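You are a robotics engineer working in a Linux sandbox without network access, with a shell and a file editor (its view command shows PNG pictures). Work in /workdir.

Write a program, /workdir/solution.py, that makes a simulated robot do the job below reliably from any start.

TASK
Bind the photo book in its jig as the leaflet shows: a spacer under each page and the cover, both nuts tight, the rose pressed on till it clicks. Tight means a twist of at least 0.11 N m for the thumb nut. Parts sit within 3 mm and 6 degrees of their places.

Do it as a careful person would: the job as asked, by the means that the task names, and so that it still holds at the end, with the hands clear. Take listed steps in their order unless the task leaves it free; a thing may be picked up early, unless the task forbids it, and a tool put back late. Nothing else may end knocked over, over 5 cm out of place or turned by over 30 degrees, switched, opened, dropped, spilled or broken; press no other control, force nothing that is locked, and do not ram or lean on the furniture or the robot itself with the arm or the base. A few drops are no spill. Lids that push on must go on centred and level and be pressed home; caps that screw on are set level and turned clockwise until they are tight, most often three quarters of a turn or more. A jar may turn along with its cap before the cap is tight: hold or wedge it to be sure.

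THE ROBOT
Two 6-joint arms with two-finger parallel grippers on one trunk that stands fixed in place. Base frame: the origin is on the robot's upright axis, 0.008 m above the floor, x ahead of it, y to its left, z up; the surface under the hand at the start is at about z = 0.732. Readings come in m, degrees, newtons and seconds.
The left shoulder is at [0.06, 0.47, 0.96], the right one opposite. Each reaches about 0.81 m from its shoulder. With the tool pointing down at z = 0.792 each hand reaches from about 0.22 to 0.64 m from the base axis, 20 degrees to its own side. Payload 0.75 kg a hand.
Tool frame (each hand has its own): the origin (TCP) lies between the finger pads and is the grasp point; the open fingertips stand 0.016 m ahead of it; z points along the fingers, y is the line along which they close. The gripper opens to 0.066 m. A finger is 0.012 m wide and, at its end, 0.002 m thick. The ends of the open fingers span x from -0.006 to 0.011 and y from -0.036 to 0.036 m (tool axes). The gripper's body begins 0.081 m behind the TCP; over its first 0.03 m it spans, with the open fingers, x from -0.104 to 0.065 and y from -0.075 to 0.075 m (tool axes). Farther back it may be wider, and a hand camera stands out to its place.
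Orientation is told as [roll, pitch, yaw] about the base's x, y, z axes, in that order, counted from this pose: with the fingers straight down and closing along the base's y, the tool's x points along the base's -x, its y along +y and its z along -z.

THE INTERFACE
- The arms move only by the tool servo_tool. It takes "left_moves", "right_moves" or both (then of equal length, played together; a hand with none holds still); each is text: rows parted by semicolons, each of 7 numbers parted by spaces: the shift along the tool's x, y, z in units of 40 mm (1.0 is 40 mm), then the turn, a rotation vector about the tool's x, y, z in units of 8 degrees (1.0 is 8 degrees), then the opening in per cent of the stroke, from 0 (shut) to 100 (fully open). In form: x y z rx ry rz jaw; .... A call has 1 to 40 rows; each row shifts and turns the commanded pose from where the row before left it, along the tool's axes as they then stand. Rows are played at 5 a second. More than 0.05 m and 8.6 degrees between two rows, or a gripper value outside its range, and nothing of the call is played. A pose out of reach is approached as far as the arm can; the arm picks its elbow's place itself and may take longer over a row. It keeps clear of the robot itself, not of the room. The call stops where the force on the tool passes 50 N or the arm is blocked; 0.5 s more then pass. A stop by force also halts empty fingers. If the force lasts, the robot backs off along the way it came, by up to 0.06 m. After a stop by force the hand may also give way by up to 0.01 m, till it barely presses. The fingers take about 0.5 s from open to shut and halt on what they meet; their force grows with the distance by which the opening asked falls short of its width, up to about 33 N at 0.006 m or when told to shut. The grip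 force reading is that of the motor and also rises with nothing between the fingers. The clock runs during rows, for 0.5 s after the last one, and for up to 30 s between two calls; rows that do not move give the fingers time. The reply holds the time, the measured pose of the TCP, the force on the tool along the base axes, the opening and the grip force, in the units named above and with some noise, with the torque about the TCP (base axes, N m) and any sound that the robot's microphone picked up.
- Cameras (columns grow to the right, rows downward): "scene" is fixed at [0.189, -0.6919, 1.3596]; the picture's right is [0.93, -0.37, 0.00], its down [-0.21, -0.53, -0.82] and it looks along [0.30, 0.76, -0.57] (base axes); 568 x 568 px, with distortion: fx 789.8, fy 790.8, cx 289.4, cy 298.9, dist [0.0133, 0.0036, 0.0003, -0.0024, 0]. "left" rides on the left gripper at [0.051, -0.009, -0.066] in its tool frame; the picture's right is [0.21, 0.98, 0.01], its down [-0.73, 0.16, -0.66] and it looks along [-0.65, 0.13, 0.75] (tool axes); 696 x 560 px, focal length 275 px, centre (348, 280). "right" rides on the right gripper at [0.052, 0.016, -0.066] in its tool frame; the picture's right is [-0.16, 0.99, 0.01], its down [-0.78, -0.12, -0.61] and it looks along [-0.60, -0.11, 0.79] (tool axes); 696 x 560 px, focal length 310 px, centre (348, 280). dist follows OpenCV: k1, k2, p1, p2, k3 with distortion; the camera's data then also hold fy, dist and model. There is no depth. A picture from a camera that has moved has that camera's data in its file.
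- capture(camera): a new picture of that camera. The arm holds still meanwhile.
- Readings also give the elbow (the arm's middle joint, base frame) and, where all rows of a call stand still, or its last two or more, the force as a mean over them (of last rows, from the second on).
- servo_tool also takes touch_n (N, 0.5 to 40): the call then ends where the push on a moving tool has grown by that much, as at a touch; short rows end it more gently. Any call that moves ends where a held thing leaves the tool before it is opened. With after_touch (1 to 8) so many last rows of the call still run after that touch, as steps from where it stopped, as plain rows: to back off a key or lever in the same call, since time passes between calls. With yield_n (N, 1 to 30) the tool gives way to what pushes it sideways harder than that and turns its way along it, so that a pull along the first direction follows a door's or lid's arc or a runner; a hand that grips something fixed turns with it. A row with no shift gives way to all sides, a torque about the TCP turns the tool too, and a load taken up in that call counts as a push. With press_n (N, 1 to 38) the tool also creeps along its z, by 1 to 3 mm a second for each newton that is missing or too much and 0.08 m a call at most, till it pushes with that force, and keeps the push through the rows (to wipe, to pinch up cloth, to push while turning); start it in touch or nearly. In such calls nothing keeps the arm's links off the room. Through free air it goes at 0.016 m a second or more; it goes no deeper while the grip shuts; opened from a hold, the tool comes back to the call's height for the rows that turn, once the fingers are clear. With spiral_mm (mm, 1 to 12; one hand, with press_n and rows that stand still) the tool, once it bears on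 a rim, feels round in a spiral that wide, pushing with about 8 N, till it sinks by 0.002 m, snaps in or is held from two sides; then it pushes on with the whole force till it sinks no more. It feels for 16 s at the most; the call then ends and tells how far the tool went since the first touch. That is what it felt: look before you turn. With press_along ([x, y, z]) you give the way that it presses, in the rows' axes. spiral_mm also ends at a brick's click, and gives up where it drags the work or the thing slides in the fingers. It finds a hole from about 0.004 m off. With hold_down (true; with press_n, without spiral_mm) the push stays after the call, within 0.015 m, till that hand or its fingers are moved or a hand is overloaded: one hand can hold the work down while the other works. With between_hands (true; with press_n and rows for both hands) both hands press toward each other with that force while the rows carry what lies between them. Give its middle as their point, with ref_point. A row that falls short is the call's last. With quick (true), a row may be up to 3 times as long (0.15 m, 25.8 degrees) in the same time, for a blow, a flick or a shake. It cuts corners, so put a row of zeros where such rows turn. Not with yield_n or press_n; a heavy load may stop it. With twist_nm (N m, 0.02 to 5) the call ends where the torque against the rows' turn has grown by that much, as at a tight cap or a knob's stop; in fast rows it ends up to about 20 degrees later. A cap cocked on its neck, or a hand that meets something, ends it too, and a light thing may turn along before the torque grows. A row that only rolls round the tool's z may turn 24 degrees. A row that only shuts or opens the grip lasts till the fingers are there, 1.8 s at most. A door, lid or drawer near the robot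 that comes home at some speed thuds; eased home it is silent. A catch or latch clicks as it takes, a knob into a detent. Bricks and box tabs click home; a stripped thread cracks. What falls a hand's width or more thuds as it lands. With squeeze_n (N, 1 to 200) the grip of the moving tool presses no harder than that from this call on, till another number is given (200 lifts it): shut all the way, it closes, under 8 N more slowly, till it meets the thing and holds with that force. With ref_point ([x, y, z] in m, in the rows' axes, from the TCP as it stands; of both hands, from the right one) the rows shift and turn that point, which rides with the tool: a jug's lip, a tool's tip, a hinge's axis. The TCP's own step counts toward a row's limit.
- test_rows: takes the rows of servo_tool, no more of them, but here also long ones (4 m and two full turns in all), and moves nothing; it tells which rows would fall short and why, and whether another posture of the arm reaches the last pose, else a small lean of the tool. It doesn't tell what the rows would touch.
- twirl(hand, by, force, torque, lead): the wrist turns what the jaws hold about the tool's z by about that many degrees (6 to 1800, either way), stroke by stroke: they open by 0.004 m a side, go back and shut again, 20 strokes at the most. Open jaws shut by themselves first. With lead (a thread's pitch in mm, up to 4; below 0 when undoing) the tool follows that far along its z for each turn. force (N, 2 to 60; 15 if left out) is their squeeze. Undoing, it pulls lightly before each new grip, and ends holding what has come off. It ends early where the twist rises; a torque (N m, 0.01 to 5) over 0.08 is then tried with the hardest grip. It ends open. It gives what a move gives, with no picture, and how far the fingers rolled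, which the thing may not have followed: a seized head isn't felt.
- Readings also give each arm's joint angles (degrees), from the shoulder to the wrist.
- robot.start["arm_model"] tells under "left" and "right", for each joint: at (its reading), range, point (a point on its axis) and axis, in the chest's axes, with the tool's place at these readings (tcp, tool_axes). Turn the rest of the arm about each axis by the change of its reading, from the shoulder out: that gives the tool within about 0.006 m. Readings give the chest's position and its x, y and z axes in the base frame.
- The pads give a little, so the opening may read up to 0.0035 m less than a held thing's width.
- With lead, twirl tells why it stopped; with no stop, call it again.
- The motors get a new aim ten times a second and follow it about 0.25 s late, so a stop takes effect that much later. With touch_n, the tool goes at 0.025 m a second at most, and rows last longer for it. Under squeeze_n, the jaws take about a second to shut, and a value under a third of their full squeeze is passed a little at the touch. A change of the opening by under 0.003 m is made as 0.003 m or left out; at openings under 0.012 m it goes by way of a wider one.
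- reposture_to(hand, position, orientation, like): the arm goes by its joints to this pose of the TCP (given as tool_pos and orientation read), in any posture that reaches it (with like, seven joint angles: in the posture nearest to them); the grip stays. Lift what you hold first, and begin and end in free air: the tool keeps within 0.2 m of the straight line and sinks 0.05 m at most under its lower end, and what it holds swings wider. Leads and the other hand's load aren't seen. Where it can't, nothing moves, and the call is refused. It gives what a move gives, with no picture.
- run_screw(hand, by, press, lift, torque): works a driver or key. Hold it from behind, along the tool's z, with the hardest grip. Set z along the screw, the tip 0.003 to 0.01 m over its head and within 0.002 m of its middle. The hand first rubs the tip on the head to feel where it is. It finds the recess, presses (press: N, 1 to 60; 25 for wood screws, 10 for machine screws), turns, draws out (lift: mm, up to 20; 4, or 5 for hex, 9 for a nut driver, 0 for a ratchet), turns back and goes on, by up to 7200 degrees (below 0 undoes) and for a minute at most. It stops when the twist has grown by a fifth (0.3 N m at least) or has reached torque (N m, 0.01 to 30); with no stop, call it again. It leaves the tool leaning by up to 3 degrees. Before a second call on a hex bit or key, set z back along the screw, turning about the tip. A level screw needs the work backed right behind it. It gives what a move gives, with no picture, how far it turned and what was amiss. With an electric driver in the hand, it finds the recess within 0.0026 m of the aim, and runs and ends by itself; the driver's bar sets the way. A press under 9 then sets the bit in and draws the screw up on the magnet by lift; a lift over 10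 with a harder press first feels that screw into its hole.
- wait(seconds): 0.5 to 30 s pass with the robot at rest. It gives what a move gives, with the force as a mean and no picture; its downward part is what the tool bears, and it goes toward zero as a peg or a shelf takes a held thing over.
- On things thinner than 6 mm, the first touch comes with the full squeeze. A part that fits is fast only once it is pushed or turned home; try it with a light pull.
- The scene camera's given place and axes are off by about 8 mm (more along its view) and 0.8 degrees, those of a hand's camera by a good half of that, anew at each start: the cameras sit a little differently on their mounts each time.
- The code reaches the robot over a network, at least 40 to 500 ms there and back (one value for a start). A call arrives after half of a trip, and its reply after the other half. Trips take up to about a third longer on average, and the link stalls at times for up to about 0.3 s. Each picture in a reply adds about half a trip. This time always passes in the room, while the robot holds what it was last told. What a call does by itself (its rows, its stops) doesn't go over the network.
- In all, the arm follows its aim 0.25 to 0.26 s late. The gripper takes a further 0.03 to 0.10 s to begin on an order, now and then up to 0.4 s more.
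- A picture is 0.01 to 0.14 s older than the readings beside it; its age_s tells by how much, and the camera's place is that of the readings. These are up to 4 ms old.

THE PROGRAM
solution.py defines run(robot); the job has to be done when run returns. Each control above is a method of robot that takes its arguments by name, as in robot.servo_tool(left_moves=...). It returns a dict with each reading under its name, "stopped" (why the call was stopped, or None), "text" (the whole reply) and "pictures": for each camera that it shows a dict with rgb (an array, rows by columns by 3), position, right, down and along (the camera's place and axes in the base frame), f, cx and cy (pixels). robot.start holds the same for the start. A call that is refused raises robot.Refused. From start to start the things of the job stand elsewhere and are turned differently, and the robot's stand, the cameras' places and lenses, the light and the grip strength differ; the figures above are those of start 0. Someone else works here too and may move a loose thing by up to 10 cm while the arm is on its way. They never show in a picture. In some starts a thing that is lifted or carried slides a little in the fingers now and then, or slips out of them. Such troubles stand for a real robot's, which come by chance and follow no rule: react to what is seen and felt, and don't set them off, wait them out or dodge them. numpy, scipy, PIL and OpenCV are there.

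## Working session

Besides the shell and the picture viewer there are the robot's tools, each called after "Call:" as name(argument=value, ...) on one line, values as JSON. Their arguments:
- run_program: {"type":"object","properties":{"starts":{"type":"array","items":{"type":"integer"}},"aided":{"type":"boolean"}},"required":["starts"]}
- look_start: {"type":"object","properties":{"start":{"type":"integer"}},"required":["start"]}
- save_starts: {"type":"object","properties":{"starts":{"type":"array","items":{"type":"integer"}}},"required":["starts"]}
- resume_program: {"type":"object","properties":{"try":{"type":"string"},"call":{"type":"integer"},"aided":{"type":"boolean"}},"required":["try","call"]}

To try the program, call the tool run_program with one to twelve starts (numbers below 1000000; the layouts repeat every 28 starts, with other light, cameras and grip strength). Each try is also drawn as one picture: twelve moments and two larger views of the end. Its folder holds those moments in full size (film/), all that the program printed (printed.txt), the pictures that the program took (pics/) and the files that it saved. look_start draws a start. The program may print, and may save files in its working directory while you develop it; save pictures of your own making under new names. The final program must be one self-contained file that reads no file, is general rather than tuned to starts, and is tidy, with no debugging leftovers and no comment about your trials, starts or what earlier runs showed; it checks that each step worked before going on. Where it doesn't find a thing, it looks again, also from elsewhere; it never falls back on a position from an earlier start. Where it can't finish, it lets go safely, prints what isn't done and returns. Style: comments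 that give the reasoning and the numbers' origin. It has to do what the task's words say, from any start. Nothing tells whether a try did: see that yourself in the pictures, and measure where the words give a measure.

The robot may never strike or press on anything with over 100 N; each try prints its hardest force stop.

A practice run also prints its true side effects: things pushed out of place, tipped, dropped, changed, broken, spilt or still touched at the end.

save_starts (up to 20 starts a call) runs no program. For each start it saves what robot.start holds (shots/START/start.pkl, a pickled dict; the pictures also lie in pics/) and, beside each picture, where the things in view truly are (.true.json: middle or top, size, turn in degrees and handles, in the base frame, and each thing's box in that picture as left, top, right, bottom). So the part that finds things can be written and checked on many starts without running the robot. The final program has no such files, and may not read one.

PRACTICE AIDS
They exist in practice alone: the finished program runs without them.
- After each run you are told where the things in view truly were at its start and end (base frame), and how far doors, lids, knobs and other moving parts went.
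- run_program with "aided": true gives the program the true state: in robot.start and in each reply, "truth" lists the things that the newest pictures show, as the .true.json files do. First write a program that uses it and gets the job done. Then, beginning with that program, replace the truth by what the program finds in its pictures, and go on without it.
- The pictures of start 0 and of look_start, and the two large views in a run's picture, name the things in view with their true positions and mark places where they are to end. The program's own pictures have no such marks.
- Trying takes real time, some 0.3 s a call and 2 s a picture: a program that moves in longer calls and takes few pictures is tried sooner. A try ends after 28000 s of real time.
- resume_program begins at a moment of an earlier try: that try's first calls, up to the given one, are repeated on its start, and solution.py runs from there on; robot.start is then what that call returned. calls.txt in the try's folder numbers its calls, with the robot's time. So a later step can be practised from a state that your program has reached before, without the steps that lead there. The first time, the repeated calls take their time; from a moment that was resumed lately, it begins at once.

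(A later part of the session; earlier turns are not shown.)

View /workdir/v/d.png

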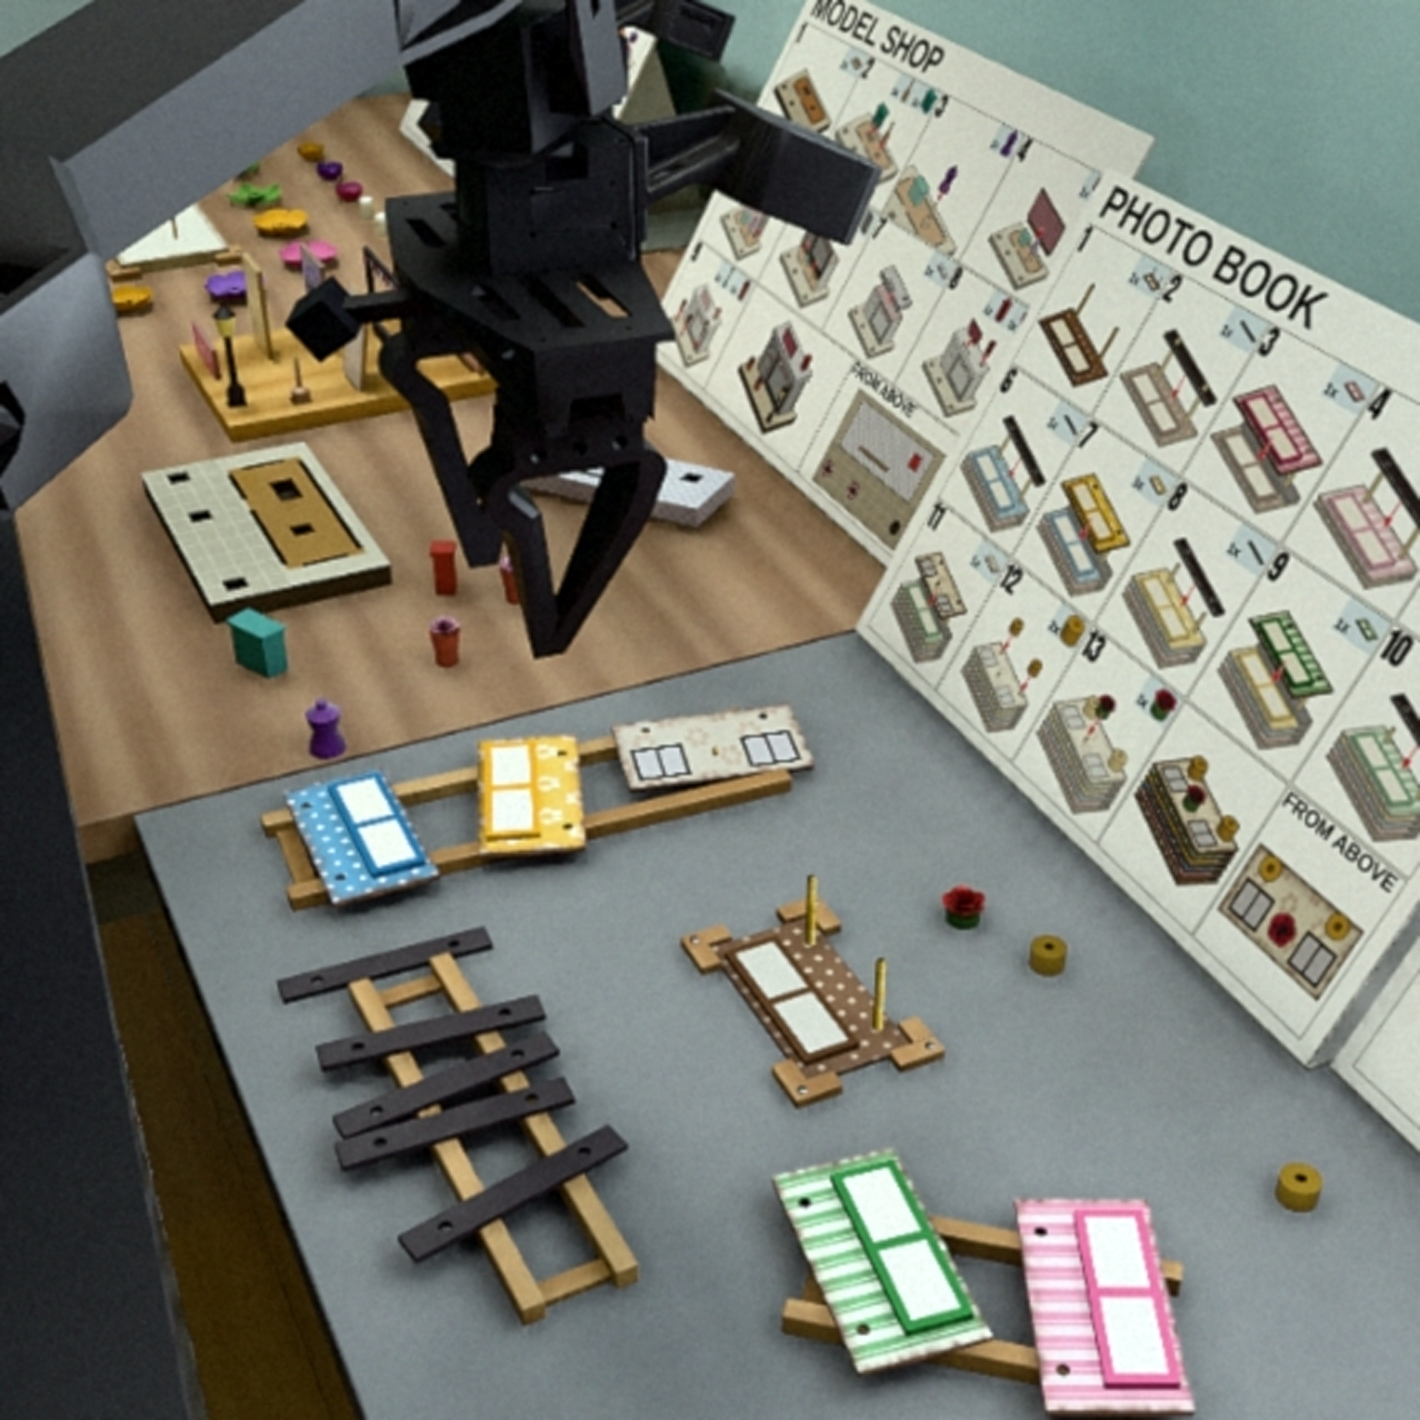

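View /workdir/v/a.png

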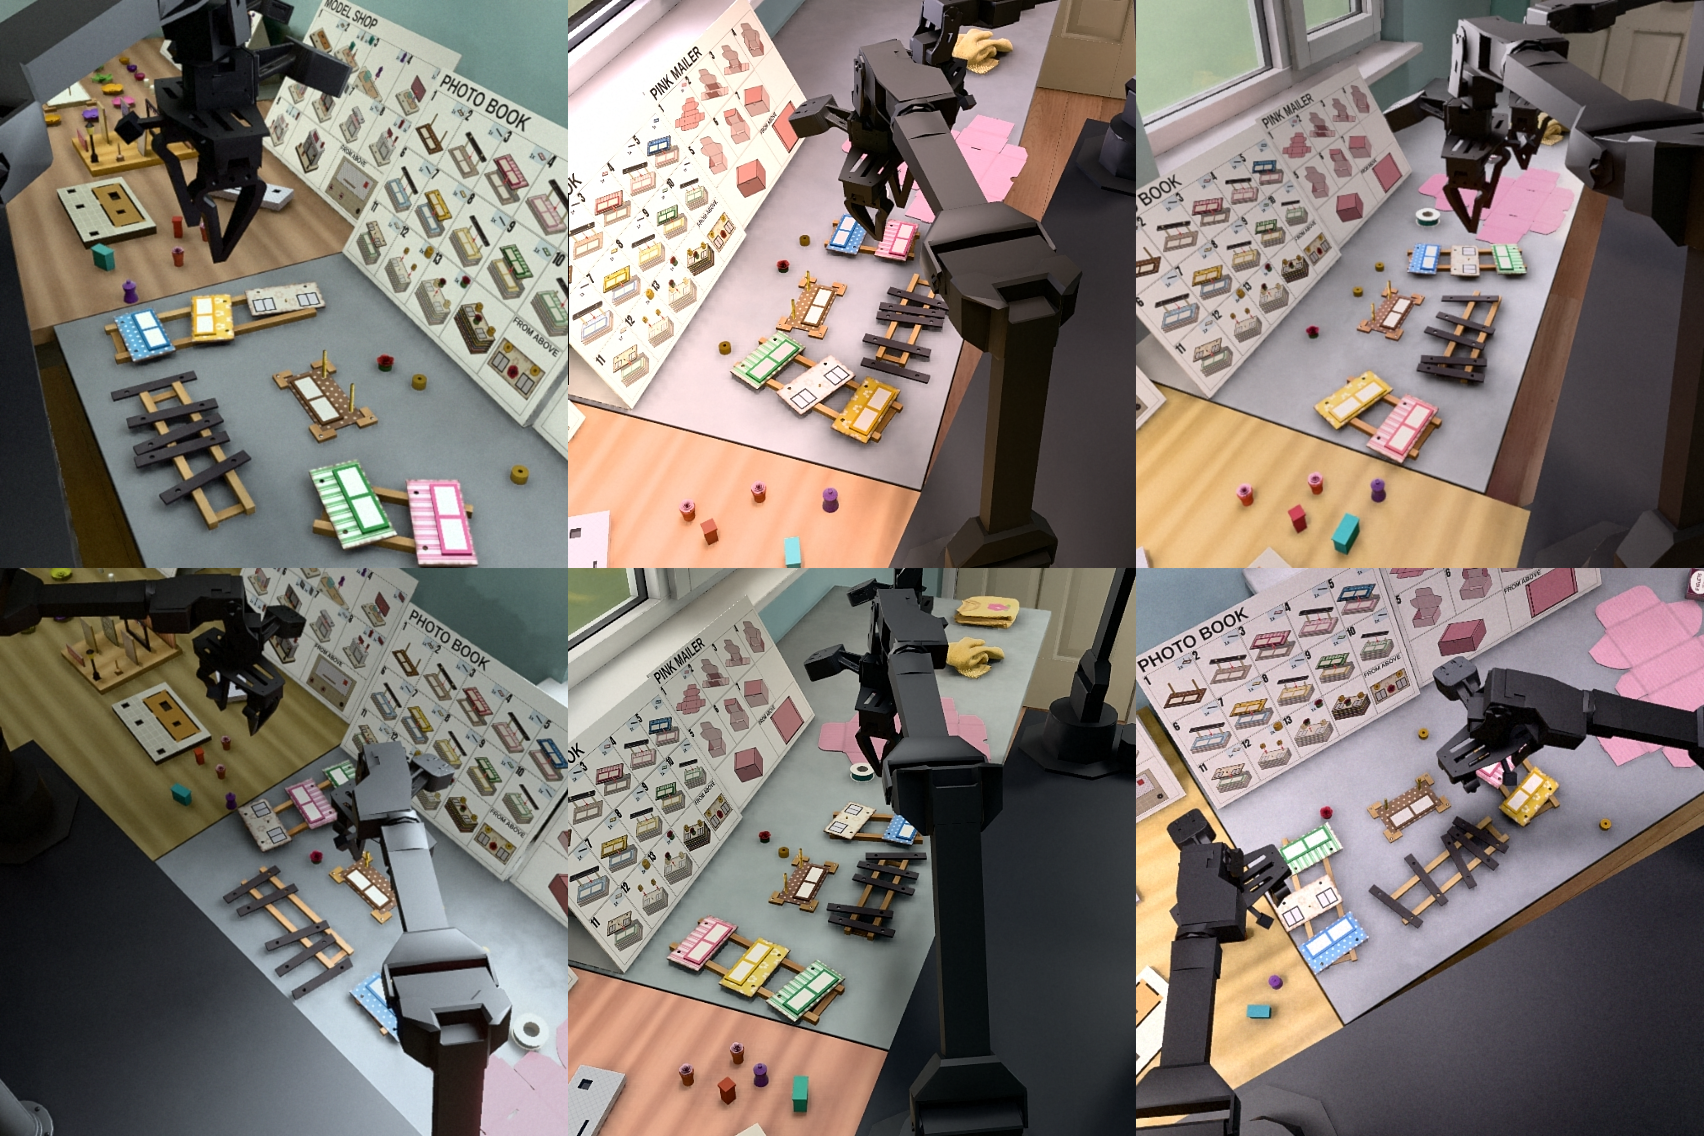

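View /workdir/v/b.png

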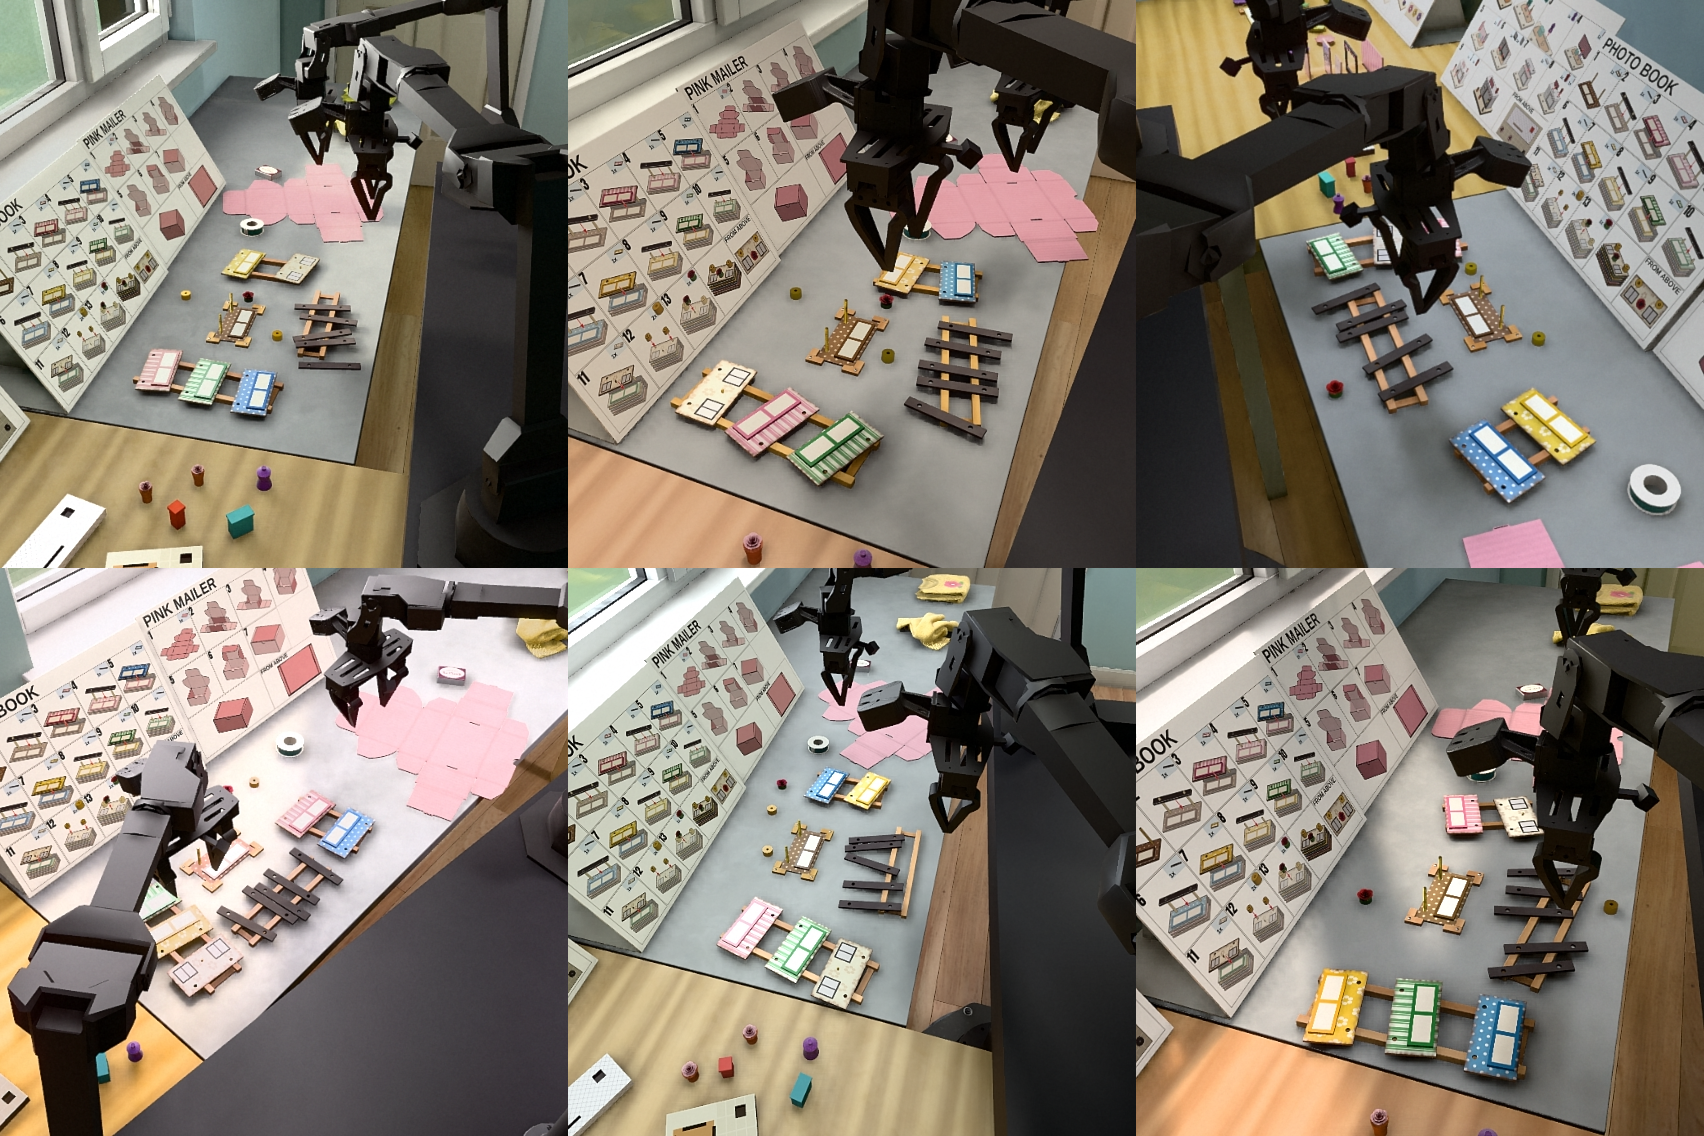

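```bash
cd /workdir; cat > tr.py <<'E'
import json,pickle,glob
def truth(i):
    out=[]
    for f in glob.glob(f'shots/{i}/pics/*.true.json'):
        for t in json.load(open(f))['things']:
            if not any(o['name']==t['name'] and o.get('centre')==t.get('centre') for o in out): out.append(t)
    return sorted(out,key=lambda t:(t['name'],t.get('centre',[0,0])[1]))
E
python3 -c "
from tr import *
for i in range(18):
    s=pickle.load(open(f'shots/{i}/start.pkl','rb'))
    print('==',i,s['left_tool_pos'],s['right_tool_pos'],s['arm_model']['left']['point'][1],s['arm_model']['right']['point'][1],[ (p['f'],p['rgb'].shape[:2], 'dist' in p) for p in s['pictures'].values()])
    T=truth(i)
    for n in ['spacer strip','book page','book cover','thumb nut','rose button']:
        tt=[t for t in T if t['name']==n]
        if tt: print('  ',n[:10],[round(1000*x) for x in tt[0]['size']],' '.join('(%d %d %d y%d%s)'%(*[round(1000*c) for c in t['centre']],t['yaw'],' T%d'%t['tilt'] if t['tilt'] else '') for t in tt))
"
```

```text
== 0 [0.4724, 0.3346, 0.9641] [0.3291, -0.1268, 1.0459] [0.06, 0.47, 0.0] [0.06, -0.47, 0.0] [(789.8, (568, 568), True), (310.5, (560, 696), False), (274.6, (560, 696), False)]
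   spacer str [102, 15, 4] (316 -110 744 y16) (303 -63 744 y1) (306 -39 744 y10) (308 -4 744 y-2) (301 62 733 y2)
   book page [102, 54, 7] (510 -247 745 y68) (440 -195 745 y86) (310 158 744 y93) (402 159 744 y-105)
   book cover [102, 54, 7] (508 168 742 y-8 T6)
   thumb nut [18, 18, 11] (621 -220 737 y-175) (596 -52 737 y-133)
   rose butto [22, 21, 15] (574 -7 739 y-81)
== 1 [0.3149, 0.1607, 1.0805] [0.3371, -0.1018, 1.0269] [0.06, 0.47, 0.0] [0.06, -0.47, 0.0] [(788.4, (568, 568), True), (302.5, (560, 696), False), (285.0, (560, 696), False)]
   spacer str [108, 16, 4] (324 -44 757 y2) (324 -13 757 y13) (320 8 757 y13) (318 70 757 y5) (304 110 747 y4)
   book page [108, 57, 7] (415 -174 759 y-82) (501 -154 759 y98) (488 176 758 y-105) (312 203 758 y-95)
   book cover [108, 57, 8] (399 191 759 y-113)
   thumb nut [19, 19, 12] (570 -108 751 y-112) (564 179 751 y-67)
   rose butto [23, 22, 16] (571 -28 753 y43)
== 2 [0.329, 0.127, 1.0419] [0.321, -0.1456, 1.0119] [0.06, 0.47, 0.0] [0.06, -0.47, 0.0] [(531.5, (568, 568), True), (250.8, (560, 696), False), (290.6, (560, 696), False)]
   spacer str [107, 16, 4] (373 -39 760 y8 T10) (360 30 761 y-4) (365 74 761 y-3) (349 126 761 y17) (345 152 761 y8)
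   book page [107, 56, 7] (341 -194 763 y114) (498 -132 763 y-76) (461 256 763 y-114) (372 276 763 y-98)
   book cover [107, 56, 8] (421 -155 763 y-71)
   thumb nut [18, 18, 12] (575 -77 755 y86) (578 13 755 y68)
   rose butto [23, 22, 16] (597 146 757 y83)
== 3 [0.3557, 0.2189, 1.0534] [0.3427, -0.0804, 0.9985] [0.06, 0.47, 0.0] [0.06, -0.47, 0.0] [(797.7, (568, 568), True), (316.6, (560, 696), False), (277.1, (560, 696), False)]
   spacer str [110, 16, 4] (271 -62 740 y-9 T43) (279 -13 743 y-9 T8) (292 22 744 y-18) (301 107 744 y-13) (303 149 744 y-5)
   book page [110, 58, 7] (399 -171 746 y-87) (312 -163 746 y88) (583 200 747 y-105) (499 214 747 y-105)
   book cover [110, 58, 8] (402 234 747 y75)
   thumb nut [19, 19, 12] (494 -202 739 y-74) (502 -97 739 y133)
   rose butto [24, 22, 16] (424 119 741 y120)
== 4 [0.2871, 0.0162, 1.0437] [0.3625, -0.35, 1.0078] [0.06, 0.47, 0.0] [0.06, -0.47, 0.0] [(766.5, (568, 568), True), (278.7, (560, 696), False), (279.0, (560, 696), False)]
   spacer str [107, 16, 4] (311 -144 745 y21) (313 -102 745 y2) (308 -63 745 y-2) (322 13 745 y10) (308 45 745 y1)
   book page [107, 56, 7] (323 -237 747 y-89) (523 164 746 y-97) (427 182 746 y83) (338 197 746 y-110)
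   book cover [107, 56, 8] (423 -217 747 y83)
   thumb nut [18, 18, 12] (240 -212 739 y-65) (502 -90 739 y144)
   rose butto [23, 22, 16] (553 -118 741 y-178)
== 5 [0.3504, 0.3302, 0.9733] [0.3499, -0.0406, 1.0245] [0.06, 0.47, 0.0] [0.06, -0.47, 0.0] [(774.2, (568, 568), True), (252.2, (560, 696), False), (303.8, (560, 696), False)]
   spacer str [104, 15, 4] (360 -55 752 y28) (345 -31 752 y18) (338 1 752 y-3) (336 65 752 y7) (320 131 752 y23)
   book page [104, 55, 7] (379 -165 754 y110) (464 -161 754 y114) (479 212 753 y91) (317 249 753 y96)
   book cover [104, 55, 8] (396 255 753 y-89)
   thumb nut [18, 18, 11] (273 -251 745 y-26) (578 -67 745 y120)
   rose butto [22, 21, 15] (525 154 747 y92)
== 6 [0.2709, 0.1009, 1.0662] [0.3956, -0.223, 0.9956] [0.06, 0.47, 0.0] [0.06, -0.47, 0.0] [(729.2, (568, 568), True), (292.8, (560, 696), False), (254.6, (560, 696), False)]
   spacer str [104, 15, 4] (357 -68 756 y8) (341 -32 756 y-1) (344 17 756 y25) (335 37 756 y18) (321 85 746 y10)
   book page [104, 55, 7] (538 -191 758 y-99) (589 162 758 y-84) (508 175 758 y-92) (425 183 758 y-88)
   book cover [104, 55, 8] (430 -194 758 y-104)
   thumb nut [18, 18, 11] (620 -63 750 y-117) (422 26 750 y-135)
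   rose butto [22, 21, 15] (502 -81 752 y68)
== 7 [0.3419, 0.2401, 1.0477] [0.3304, -0.1217, 0.9871] [0.06, 0.47, 0.0] [0.06, -0.47, 0.0] [(679.3, (568, 568), True), (273.0, (560, 696), False), (288.0, (560, 696), False)]
   spacer str [104, 15, 4] (328 -15 757 y12) (330 28 757 y12) (320 73 757 y14) (310 102 757 y16) (306 159 757 y-4)
   book page [104, 55, 7] (394 -121 757 y-70) (478 -103 757 y93) (400 261 757 y72) (487 262 757 y74)
   book cover [104, 55, 8] (575 253 758 y-86)
   thumb nut [18, 18, 11] (602 22 750 y170) (416 85 750 y-78)
   rose butto [22, 21, 15] (470 -23 752 y-4)
== 8 [0.3203, 0.1498, 1.009] [0.3876, -0.1502, 0.9671] [0.06, 0.47, 0.0] [0.06, -0.47, 0.0] [(721.1, (568, 568), True), (260.6, (560, 696), False), (263.9, (560, 696), False)]
   spacer str [103, 15, 4] (411 -93 749 y14) (404 -40 749 y19) (386 20 749 y10) (391 42 749 y12) (366 87 749 y14)
   book page [103, 54, 7] (460 -232 752 y108) (536 -206 752 y109) (542 183 751 y-104) (372 190 751 y-83)
   book cover [103, 54, 8] (463 193 751 y-105)
   thumb nut [18, 18, 11] (593 -67 744 y102) (561 101 744 y85)
   rose butto [22, 21, 15] (312 -71 745 y-142)
== 9 [0.3309, 0.1204, 0.9965] [0.3979, -0.2792, 1.0069] [0.06, 0.47, 0.0] [0.06, -0.47, 0.0] [(765.2, (568, 568), True), (278.1, (560, 696), False), (273.9, (560, 696), False)]
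   spacer str [109, 16, 4] (357 -147 756 y7) (353 -85 756 y11) (340 -52 756 y10) (349 -32 756 y10) (347 21 756 y16)
   book page [109, 57, 7] (376 -243 757 y103) (458 -220 757 y-82) (411 118 757 y83) (486 122 757 y-95)
   book cover [109, 57, 8] (331 120 757 y90)
   thumb nut [19, 19, 12] (585 -205 750 y38) (551 -71 750 y-53)
   rose butto [23, 22, 16] (600 -150 752 y53)
== 10 [0.2822, 0.0558, 1.053] [0.4773, -0.3076, 0.9746] [0.06, 0.47, 0.0] [0.06, -0.47, 0.0] [(509.8, (568, 568), True), (312.3, (560, 696), False), (252.4, (560, 696), False)]
   spacer str [109, 16, 4] (384 -171 738 y10 T6) (388 -150 738 y12 T6) (384 -104 738 y-18 T6) (375 -54 739 y1 T7) (374 -8 739 y1 T8)
   book page [109, 58, 7] (511 -308 744 y-105) (422 -307 744 y-110) (563 72 744 y72) (473 98 744 y-109)
   book cover [109, 58, 8] (397 127 744 y77)
   thumb nut [19, 19, 12] (608 -215 736 y177) (585 -102 736 y20)
   rose butto [23, 22, 16] (609 -296 738 y179)
== 11 [0.3488, 0.0454, 0.9851] [0.3794, -0.3675, 1.0558] [0.06, 0.47, 0.0] [0.06, -0.47, 0.0] [(671.8, (568, 568), True), (253.3, (560, 696), False), (290.5, (560, 696), False)]
   spacer str [107, 16, 4] (373 -235 751 y5 T8) (369 -187 753 y5) (379 -144 753 y8) (357 -81 753 y16) (371 -41 753 y20)
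   book page [107, 56, 7] (517 -353 755 y105) (494 61 755 y-82) (588 66 755 y97) (398 67 755 y-89)
   book cover [107, 56, 8] (428 -366 755 y-68)
   thumb nut [18, 18, 12] (316 -293 747 y132) (276 -184 747 y170)
   rose butto [23, 22, 16] (614 -128 749 y78)
== 12 [0.3489, 0.2295, 1.083] [0.3343, -0.1094, 0.988] [0.06, 0.47, 0.0] [0.06, -0.47, 0.0] [(789.8, (568, 568), True), (279.8, (560, 696), False), (273.8, (560, 696), False)]
   spacer str [105, 15, 4] (349 -18 759 y-8) (362 23 759 y-11) (361 73 759 y-10) (372 105 759 y-18) (388 135 758 y-15 T10)
   book page [105, 56, 7] (363 -140 761 y-99) (458 -137 761 y92) (418 227 761 y-65) (511 238 761 y102)
   book cover [105, 56, 8] (591 250 762 y-85)
   thumb nut [18, 18, 11] (535 -72 753 y70) (587 -50 753 y23)
   rose butto [23, 21, 15] (562 -142 755 y85)
== 13 [0.3281, 0.1303, 1.0085] [0.2756, -0.0842, 1.0525] [0.06, 0.47, 0.0] [0.06, -0.47, 0.0] [(705.1, (568, 568), True), (316.1, (560, 696), False), (304.9, (560, 696), False)]
   spacer str [107, 15, 4] (253 -144 747 y-1 T63) (252 -93 750 y0 T10) (262 -57 752 y-16) (265 -11 752 y9) (264 41 752 y-10)
   book page [107, 56, 7] (296 -274 753 y115) (384 -248 753 y95) (300 174 752 y84) (222 186 752 y-99)
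   book cover [107, 56, 8] (389 157 753 y67)
   thumb nut [18, 18, 12] (524 -131 745 y80) (513 3 745 y-11)
   rose butto [23, 22, 15] (348 -111 747 y-11)
== 14 [0.3595, 0.213, 1.0646] [0.3815, -0.1669, 0.9823] [0.06, 0.47, 0.0] [0.06, -0.47, 0.0] [(756.6, (568, 568), True), (268.9, (560, 696), False), (255.6, (560, 696), False)]
   spacer str [106, 15, 4] (266 -64 747 y-20 T9) (278 -4 750 y-27) (300 46 750 y-33) (314 70 749 y-20 T11) (330 115 740 y-20)
   book page [106, 56, 7] (325 -207 750 y-82) (423 -188 750 y-77) (383 210 751 y-92) (302 224 751 y81)
   book cover [106, 56, 8] (489 196 752 y-81)
   thumb nut [18, 18, 12] (534 -2 743 y-176) (531 129 743 y129)
   rose butto [23, 22, 15] (528 -40 745 y83)
== 15 [0.3472, 0.0529, 0.9584] [0.4051, -0.2584, 1.0331] [0.06, 0.47, 0.0] [0.06, -0.47, 0.0] [(797.7, (568, 568), True), (288.4, (560, 696), False), (260.8, (560, 696), False)]
   spacer str [106, 15, 4] (323 -160 745 y11) (318 -126 745 y17) (304 -99 745 y12) (310 -64 745 y28) (291 -18 745 y-2)
   book page [106, 56, 7] (372 -299 745 y-95) (478 94 745 y-88) (398 105 745 y100) (321 107 745 y-85)
   book cover [106, 56, 8] (291 -287 746 y-93)
   thumb nut [18, 18, 12] (482 -210 738 y150) (589 -199 738 y-84)
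   rose butto [23, 22, 15] (573 -53 740 y-97)
== 16 [0.3426, 0.2385, 1.0128] [0.3383, -0.0967, 0.9734] [0.06, 0.47, 0.0] [0.06, -0.47, 0.0] [(669.8, (568, 568), True), (316.2, (560, 696), False), (315.6, (560, 696), False)]
   spacer str [108, 16, 4] (376 -115 741 y-1 T180) (390 -46 751 y18) (363 -16 751 y5) (374 19 751 y-15) (372 101 751 y-1)
   book page [108, 57, 7] (396 -230 752 y-36) (476 -188 752 y-56) (551 212 753 y87) (366 217 753 y78)
   book cover [108, 57, 8] (452 215 754 y90)
   thumb nut [19, 19, 12] (594 -4 745 y51) (618 38 745 y130)
   rose butto [23, 22, 16] (480 -72 747 y87)
== 17 [0.3572, 0.2166, 1.0376] [0.3359, -0.1057, 0.9743] [0.06, 0.47, 0.0] [0.06, -0.47, 0.0] [(538.7, (568, 568), True), (272.3, (560, 696), False), (280.5, (560, 696), False)]
   spacer str [102, 15, 4] (301 21 746 y1) (299 45 746 y8) (298 89 746 y16) (292 164 746 y9) (287 198 746 y-7)
   book page [102, 54, 6] (429 -93 748 y-74) (526 259 748 y73) (430 281 748 y-110) (339 291 748 y83)
   book cover [102, 54, 7] (345 -126 748 y-70)
   thumb nut [18, 18, 11] (506 -58 740 y112) (262 -48 740 y-142)
   rose butto [22, 21, 15] (480 -25 742 y53)
```

```bash
cd /workdir; cat > solution.py <<'E'
import numpy as np, pickle, time
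from scipy.spatial.transform import Rotation as Rot
R0=np.diag([-1.,1,-1])
def ori(r): return Rot.from_euler('xyz',r,degrees=True).as_matrix()@R0
LOG=[]
class Arm:
    def __init__(s,robot,side):
        s.r=robot;s.side=side;s.take(robot.start);s.cp=s.p.copy();s.cR=s.R.copy()
    def take(s,o):
        s.o=o;s.p=np.array(o[s.side+'_tool_pos']);s.R=ori(o[s.side+'_orientation'])
    def go(s,p,R,jaw=100,step=0.03,extra=0,**kw):
        p=np.array(p,float)
        rv=Rot.from_matrix(s.cR.T@R).as_rotvec()
        n=int(max(1,np.ceil(np.linalg.norm(p-s.cp)/step),np.ceil(np.degrees(np.linalg.norm(rv))/8)))
        rows=[];Rk=s.cR
        for k in range(n):
            d=Rk.T@(p-s.cp)/n/0.04
            rows.append(' '.join('%.5f'%x for x in [*d,*(np.degrees(rv)/n/8),jaw]))
            Rk=Rk@Rot.from_rotvec(rv/n).as_matrix()
        rows+=['0 0 0 0 0 0 %g'%jaw]*extra
        o=s.r.servo_tool(**{s.side+'_moves':';'.join(rows)},**kw)
        s.cp=p;s.cR=R;s.take(o)
        LOG.append(('go',s.side,p,R,o))
        print('t%.2f'%o['t'],'cmd',np.round(p*1000,1),'err',np.round((s.p-p)*1000,1),np.round(np.degrees(Rot.from_matrix(s.R@R.T).as_rotvec()),1),o[s.side+'_contact_force'],o['stopped'],list(o.get('pictures',{})))
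        return o
    def cap(s):
        o=s.r.capture(camera=s.side);LOG.append(('cap',s.side,o));return o
def run(robot):
    print([x for x in dir(robot) if not x.startswith('_')])
    a=Arm(robot,'right')
    o=a.go([0.40,-0.02,0.92],ori([0,0,0]));print(o['text'],o.keys())
    o=a.cap();print(o['text'],o.keys())
    for k in range(3): a.go(a.cp,a.cR)
    a.go([0.42,-0.02,0.86],ori([0,30,0]));a.cap()
    a.go([0.46,-0.02,0.83],ori([0,0,0]));a.cap()
    a.go([0.49,-0.02,0.82],ori([0,0,90]));a.cap()
    for ax in range(3):
        for sg in (1,-1):
            for k in range(6):
                d=np.zeros(3);d[ax]=sg*0.002
                a.go(a.cp+d,a.cR)
    a.cap()
    a.go([0.58,-0.04,0.80],ori([0,0,90]));a.cap()
    a.go([0.58,-0.04,0.80],ori([0,0,90]),jaw=0);a.cap()
    a.go([0.58,-0.04,0.84],ori([0,0,90]),jaw=24);a.cap()
    a.go([0.44,-0.195,0.80],ori([0,0,86]));a.cap()
    a.go([0.316,-0.11,0.80],ori([0,0,16]));a.cap()
    a.go([0.316,-0.25,0.95],ori([0,0,16]))
    b=Arm(robot,'left')
    b.go([0.508,0.168,0.80],ori([0,0,-8]));b.cap()
    b.go([0.50,0.0,0.90],ori([0,0,0]));b.cap()
    b.go([0.35,0.0,1.0],ori([0,35,0]));b.cap()
    pickle.dump(LOG,open('log.pkl','wb'))
E
```

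```text
(no output)
```

Call:
run_program(starts=[0], aided=true)

```text
start 0: the program ran to its end; ended at 79 s after 65 calls; force stops 0; side effects: none; picture: runs/003_start0/film.png
truly, at the start (base frame, m): spacer strip middle [0.301, 0.062, 0.733], turned 2.0 degrees; book page middle [0.51, -0.247, 0.745], turned 68.0 degrees; spacer strip middle [0.308, -0.004, 0.744], turned -2.0 degrees; book page middle [0.31, 0.158, 0.744], turned 93.0 degrees; spacer strip middle [0.306, -0.039, 0.744], turned 10.0 degrees; book page middle [0.402, 0.159, 0.744], turned -105.0 degrees; spacer strip middle [0.303, -0.063, 0.744], turned 1.0 degrees; book page middle [0.44, -0.195, 0.745], turned 86.0 degrees; spacer strip middle [0.316, -0.11, 0.744], turned 16.0 degrees; book cover middle [0.508, 0.168, 0.742], turned -8.0 degrees; thumb nut middle [0.596, -0.052, 0.737], turned -133.0 degrees; thumb nut middle [0.621, -0.22, 0.737], turned -175.0 degrees; rose button middle [0.574, -0.007, 0.739], turned -81.0 degrees; rose pot middle [0.457, 0.376, 0.746], turned -96.0 degrees; rose pot middle [0.398, 0.32, 0.746], turned -50.0 degrees; chimney middle [0.419, 0.402, 0.748], turned -111.0 degrees
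truly, at the end (base frame, m): spacer strip middle [0.301, 0.062, 0.733], turned 2.0 degrees; book page middle [0.51, -0.247, 0.745], turned 68.0 degrees; spacer strip middle [0.308, -0.004, 0.744], turned -2.0 degrees; book page middle [0.31, 0.158, 0.744], turned 93.0 degrees; spacer strip middle [0.306, -0.039, 0.744], turned 10.0 degrees; book page middle [0.402, 0.159, 0.744], turned -105.0 degrees; spacer strip middle [0.303, -0.063, 0.744], turned 1.0 degrees; book page middle [0.44, -0.195, 0.745], turned 86.0 degrees; spacer strip middle [0.316, -0.11, 0.744], turned 16.0 degrees; book cover middle [0.508, 0.168, 0.742], turned -8.0 degrees; thumb nut middle [0.596, -0.052, 0.737], turned -133.0 degrees; thumb nut middle [0.621, -0.22, 0.737], turned -175.0 degrees; rose button middle [0.574, -0.007, 0.739], turned -81.0 degrees; board rest middle [0.402, 0.159, 0.736], turned -89.0 degrees; board rest middle [0.315, -0.059, 0.737], turned 6.0 degrees; pink mailer left inner wall middle [0.386, -0.33, 0.733], turned to -0.0 degrees (shut 90.0, open 0.0)
truly, parts that move: pink mailer left inner wall turns from 90 (shut) to 0 (open) degrees: -0 at the start, -0 to -0 on the way, -0 at the end
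6.70 cmd [490. -12. 820.] err [-4.8  0.8 61.1] [ -0.5 -20.    0.1] [12.7, 16.3, 1.5] None []
t37.80 cmd [490. -14. 820.] err [-5.7 -0.5 52.4] [ -1.2 -19.5   0.4] [20.5, 25.9, -2.0] None []
t38.90 cmd [490. -16. 820.] err [-5.4 -0.2 52.9] [ -1.1 -19.5   0.4] [19.8, 24.9, -2.3] None []
t40.00 cmd [490. -18. 820.] err [-5.6  0.1 53.2] [ -1.1 -19.5   0.4] [19.8, 25.1, -2.2] None []
t41.20 cmd [490. -20. 820.] err [-5.8  0.3 53.6] [ -1.1 -19.5   0.4] [19.1, 26.3, -1.5] None []
t42.30 cmd [490. -20. 822.] err [-5.7  0.4 52.6] [ -1.  -19.5   0.4] [18.2, 23.4, -2.2] None []
t43.40 cmd [490. -20. 824.] err [-6.4 -0.1 52.9] [ -1.  -19.5   0.3] [18.4, 24.1, -1.6] None []
t44.60 cmd [490. -20. 826.] err [-6.8 -1.  54.1] [ -0.9 -19.6   0.2] [18.8, 24.5, -2.1] None []
t45.70 cmd [490. -20. 828.] err [-7.3 -1.8 52.1] [ -1.1 -19.5   0.2] [11.6, 12.9, -4.0] None []
t46.70 cmd [490. -20. 830.] err [-7.  -1.6 53.3] [ -0.9 -19.6   0.2] [15.6, 19.5, -4.2] None []
t47.90 cmd [490. -20. 832.] err [-7.9 -2.6 51.2] [ -1.2 -19.4   0.1] [8.1, 9.2, -5.3] None []
t49.00 cmd [490. -20. 830.] err [-8.2 -2.4 53.2] [ -1.2 -19.4   0.1] [3.6, 4.6, -4.2] None []
t50.10 cmd [490. -20. 828.] err [-7.9 -1.9 55.1] [ -1.1 -19.5   0.1] [10.8, 14.0, -2.4] None []
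t51.20 cmd [490. -20. 826.] err [-7.9 -1.8 57.1] [ -1.1 -19.5   0.1] [0.1, 0.7, -2.9] None []
t52.30 cmd [490. -20. 824.] err [-7.7 -1.5 59.4] [ -0.9 -19.6   0.2] [-2.6, -1.7, -2.9] None []
t53.40 cmd [490. -20. 822.] err [-7.  -0.9 62. ] [ -0.8 -19.7   0.1] [-5.9, -6.7, -2.5] None []
t54.50 cmd [490. -20. 820.] err [-6.2 -0.3 64.1] [ -0.6 -19.9   0.2] [-2.4, -4.0, -1.2] None []
t56.50 cmd [580. -40. 800.] err [-51.2   8.4  93.9] [ -0.1 -20.4  -0.2] [-5.3, -6.6, 2.2] None []
t58.60 cmd [580. -40. 800.] err [-51.    8.7  96.3] [  0.1 -20.5  -0.1] [-7.1, -7.7, 0.4] None []
t60.50 cmd [580. -40. 840.] err [-67.3   9.8  72.5] [ -1.4 -19.1   0.3] [3.7, 2.9, -6.0] None []
t63.80 cmd [ 440. -195.  800.] err [-45.   12.7  38.2] [ -0.4 -20.    0.2] [8.4, 10.4, -5.4] None []
t67.10 cmd [ 316. -110.  800.] err [-35.1   7.7   3.9] [  0.3 -20.9   0.3] [-3.3, -9.8, 3.3] None []
t69.90 cmd [ 316. -250.  950.] err [-88.1  11.   -8.7] [  0.4 -21.    0.2] [4.3, 8.9, -0.9] None []
t72.40 cmd [508. 168. 800.] err [2.9 3.1 2. ] [ 0.3  0.1 -0.2] [-15.7, 9.8, 1.7] None []
t75.00 cmd [500.   0. 900.] err [  5.3  69.5 -39.7] [-0.1 -0.7 -3.5] [2.2, -2.7, 1.8] None []
t77.90 cmd [ 350.    0. 1000.] err [  8.2  81.9 -52.4] [ 1.1 -0.1 -3.4] [15.8, -15.2, 0.2] None []
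```

```bash
cd /workdir; ls runs/003_start0 runs/003_start0/pics; head -c 6000 runs/003_start0/printed.txt; head -12 runs/003_start0/calls.txt | cut -c1-200
```

```text
runs/003_start0:
calls.txt
film
film.png
log.pkl
pics
printed.txt
solution.py

runs/003_start0/pics:
000_left.json
000_left.png
000_right.json
000_right.png
000_scene.json
000_scene.png
002_right.json
002_right.png
008_right.json
008_right.png
010_right.json
010_right.png
013_right.json
013_right.png
057_right.json
057_right.png
059_right.json
059_right.png
062_right.json
062_right.png
064_right.json
064_right.png
067_right.json
067_right.png
069_right.json
069_right.png
073_left.json
073_left.png
076_left.json
076_left.png
078_left.json
078_left.png
['Refused', 'start']
t1.90 cmd [400. -20. 920.] err [ 2.2 -0.6  2.4] [-0.2 -0.   0.1] [-13.8, -18.4, -2.8] None []
t: 1.9
left_tool_pos: [0.472, 0.3347, 0.9641]
left_orientation: [0.4, 1.1, -0.2]
left_contact_force: [-5.1, 2.4, -2.1]
left_torque: [-0.09, -0.25, -0.02]
left_opening: 0.066
left_grip_force: 0.1
left_joint angles: [18.2, 17.1, 0.0, 85.5, 0.0, 78.6, 18.0]
left_elbow: [0.198, 0.4252, 1.2288]
right_tool_pos: [0.4022, -0.0206, 0.9224]
right_orientation: [-0.2, 0.0, 0.1]
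right_contact_force: [-13.8, -18.4, -2.8]
right_torque: [0.2, -0.07, 0.03]
right_opening: 0.066
right_grip_force: 0.0
right_joint angles: [52.8, 49.0, 0.0, 39.0, -0.1, 92.2, 52.6]
right_elbow: [0.221, -0.2591, 1.112]
right joints allow a turn about the tool's z of: [120.0, -220.0]
chest position: [0.0001, -0.0, 0.96]
chest axes: [[1.0, 0.0, 0.0], [0.0, 1.0, 0.0], [0.0, 0.0, 1.0]] dict_keys(['stopped', 'text', 't', 'left_tool_pos', 'left_orientation', 'left_contact_force', 'left_torque', 'left_opening', 'left_grip_force', 'left_joint angles', 'left_elbow', 'right_tool_pos', 'right_orientation', 'right_contact_force', 'right_torque', 'right_opening', 'right_grip_force', 'right_joint angles', 'right_elbow', "right joints allow a turn about the tool's z of", 'chest position', 'chest axes', 'truth', 'pictures'])
taken dict_keys(['stopped', 'text', 'taken', 'truth', 'pictures'])
t3.70 cmd [400. -20. 920.] err [2.2 0.2 3. ] [-0.1 -0.1  0.1] [-9.7, -12.9, -1.3] None []
t4.80 cmd [400. -20. 920.] err [2.2 0.2 3. ] [-0.1 -0.1  0.1] [-10.4, -14.1, -0.8] None []
t5.90 cmd [400. -20. 920.] err [2.2 0.2 3. ] [-0.1 -0.1  0.1] [-10.4, -14.0, -1.4] None []
t7.20 cmd [420. -20. 860.] err [-11.1  -1.2  42.2] [ -0.3 -20.9  -0.1] [-6.5, -8.9, -0.1] None []
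t9.50 cmd [460. -20. 830.] err [-5.2  1.3 46.6] [ -0.6 -19.9  -0.1] [15.7, 20.9, -2.8] None []
t13.40 cmd [490. -20. 820.] err [-4.9  0.3 71.8] [  0.1 -20.7  -0.1] [-14.3, -17.4, -0.5] None []
t15.10 cmd [492. -20. 820.] err [-4.8  0.1 72.6] [  0.1 -20.6   0.1] [-15.1, -19.0, -1.9] None []
t16.30 cmd [494. -20. 820.] err [-5.4 -0.1 73.3] [  0.1 -20.6   0.1] [-15.2, -18.4, -1.6] None []
t17.40 cmd [496. -20. 820.] err [-5.   0.4 73.4] [  0.1 -20.6   0.1] [-10.9, -11.6, -0.3] None []
t18.50 cmd [498. -20. 820.] err [-5.3  0.5 74.3] [  0.1 -20.6  -0. ] [-15.3, -18.4, -2.2] None []
t19.60 cmd [500. -20. 820.] err [-5.6  0.4 75.6] [  0.1 -20.6   0.1] [-15.8, -20.1, -1.7] None []
t20.80 cmd [502. -20. 820.] err [-6.   0.9 75.8] [  0.1 -20.7   0.1] [-15.0, -18.7, -2.7] None []
t21.90 cmd [500. -20. 820.] err [-3.6  0.9 75.5] [  0.1 -20.7   0.1] [4.0, 5.1, 3.1] None []
t23.00 cmd [498. -20. 820.] err [-3.1 -0.7 69. ] [ -0.2 -20.3  -0.1] [9.4, 12.1, 2.5] None []
t24.10 cmd [496. -20. 820.] err [-2.9 -1.7 62.3] [ -0.7 -19.9   0. ] [15.1, 18.8, 0.5] None []
t25.30 cmd [494. -20. 820.] err [-4.4 -1.7 55.5] [ -1.1 -19.5   0.2] [19.9, 25.5, -0.9] None []
t26.40 cmd [492. -20. 820.] err [-3.2 -2.2 55. ] [ -1.1 -19.5   0.1] [20.4, 24.7, -1.2] None []
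t27.50 cmd [490. -20. 820.] err [-3.7 -2.4 53.9] [ -1.1 -19.5   0.1] [19.5, 24.0, -2.2] None []
t28.60 cmd [490. -18. 820.] err [-3.8 -3.  56.6] [ -0.9 -19.6   0.2] [-2.4, -3.9, -5.1] None []
t29.80 cmd [490. -16. 820.] err [-3.1 -1.9 64.8] [ -0.3 -20.1  -0. ] [-9.9, -12.8, -2.2] None []
t31.00 cmd [490. -14. 820.] err [-3.3 -1.2 70.5] [  0.2 -20.5  -0. ] [-14.6, -19.6, -2.2] None []
t32.20 cmd [490. -12. 820.] err [-2.4 -1.8 70.9] [  0.1 -20.5  -0.3] [-15.4, -19.5, -1.6] None []
t33.30 cmd [490. -10. 820.] err [-2.8 -1.2 71. ] [  0.2 -20.5  -0.2] [-14.5, -19.9, -1.5] None []
t34.40 cmd [490.  -8. 820.] err [-3.1 -1.4 70.8] [  0.2 -20.5  -0.2] [-15.7, -20.0, -1.2] None []
t35.50 cmd [490. -10. 820.] err [-3.3  0.4 68.6] [  0.1 -20.4  -0.1] [7.5, 9.0, 1.9] None []
t36.70 cmd [490. -12. 820.] err [-4.8  0.8 61.1] [ -0.5 -20.    0.1] [12.7, 16.3, 1.5] None []
t37.80 cmd [490. -14. 820.] err [-5.7 -0.5 52.4] [ -1.2 -19.5   0.4] [20.5, 25.9, -2.0] None []
t38.90 cmd [490. -16. 820.] err [-5.4 -0.2 52.9] [ -1.1 -19.5   0.4] [19.8, 24.9, -2.3] None []
t40.00 cmd [490. -18. 820.] err [-5.6  0.1 53.2] [ -1.1 -19.5   0.4] [19.8, 25.1, -2.2] None []
t41.20 cmd [490. -20. 820.] err [-5.8  0.3 53.6] [ -1.1 -19.5   0.4] [19.1, 26.3, -1.5] None []
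t42.30 cmd [490. -20. 822.] err [-5.7  0.4 52.6] [ -1.  -19.5   0.4] [18.2, 23.4, -2.2] None []
t43.40 cmd [490. -20. 824.] err [-6.4 -0.1 52.9] [ -1.  -19.5   0.3] [18.4, 24.1, -1.6] None []
t44.60 cmd [490. -20. 826.] err [-6.8 -1.  54.1] [ -0.9 -19.6   0.2] [18.8, 24.5, -2.1] None []
t45.70 cmd [490. -20. 828.] err [-7.3 -1.8 52.1] [ -1.1 -19.5   0.2] [11.6, 12.9, -4.0] None []
t46.70 cmd [490. -20. 830.] err [-7.  -1.6 53.3] [ -0.9 -19.6   0.2] [15.6, 19.5, -4.2] None []
t47.90 cmd [490. -20. 832.] err [-7.9 -2.6 51.2] [ -1.2 -19.4   0.1] [8.1, 9.2, -5.3] None []
t49.00 cmd [490. -20. 830.] err [-8.2 -2.4 53.2] [ -1.2 -19.4   0.1] [3.6, 4.6, -4.2] None []
t50.10 cmd [490. -20. 828.] err [-7.9 -1.9 55.1] [ -1.1 -19.5   0.1] [10.8, 14.0, -2.4] None []
t51.20 cmd [490. -20. 826.] err [-7.9 -1.8 57.1] [ -1.1 -19.5   0.1] [0.1, 0.7, -2.9] None []
t52.30 cmd [490. -20. 824.] err [-7.7 -1.5 59.4] [ -0.9 -19.6   0.2] [-2.6, -1.7, -2.9] None []
t53.40 cmd [490. -20. 822.] err [-7.  -0.9 62. ] [ -0.8 -19.7   0.1] [-5.9, -6.7, -2.5] None []
t54.50 cmd [490. -20. 820.] err [-6.2 -0.3 64.1] [ -0.6 -19.9   0.2] [-2.4, -4.0, -1.2] None []
t56.50 cmd [580. -40. 800.] err [-51.2   8.4  93.9] [ -0.1 -20.4  -0.2] [-5.3, -6.6, 2.2] None []
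t58.60 cmd [580. -40. 800.] err [-51.    8.7  96.3] [  0.1 -20.5  -0.1] [-7.1, -7.7, 0.4] None []
t60.50 cmd [580. -40. 840.] err [-67.3   9.8  72.5] [ -1.4 -19.1   0.3] [3.7, 2.9, -6.0] None []
t63.80 cmd [ 440. -195.  800.] err [-45.   12.7  38.2] [ -0.4 -20.    0.2] [8.4, 10.4, -5.4] None []
t67.10 cmd [ 316. -110.  800.] err [-35.1   7.7   3.9] [  0.3 -20.9   0.3] [-3.3, -9.8, 3.3] None []
t69.90 cmd [ 316. -250.  950.] err [-88.1  11.   -8.7] [  0.4 -21.    0.2] [4.3, 8.9, -0.9] None []
t72.40 cmd 1 1.9 s servo_tool
2 2.4 s capture
3 3.7 s servo_tool
4 4.8 s servo_tool
5 5.9 s servo_tool
6 7.2 s servo_tool
7 7.6 s capture
8 9.5 s servo_tool
9 9.9 s capture
10 13.4 s servo_tool
11 13.8 s capture
12 15.1 s servo_tool
```

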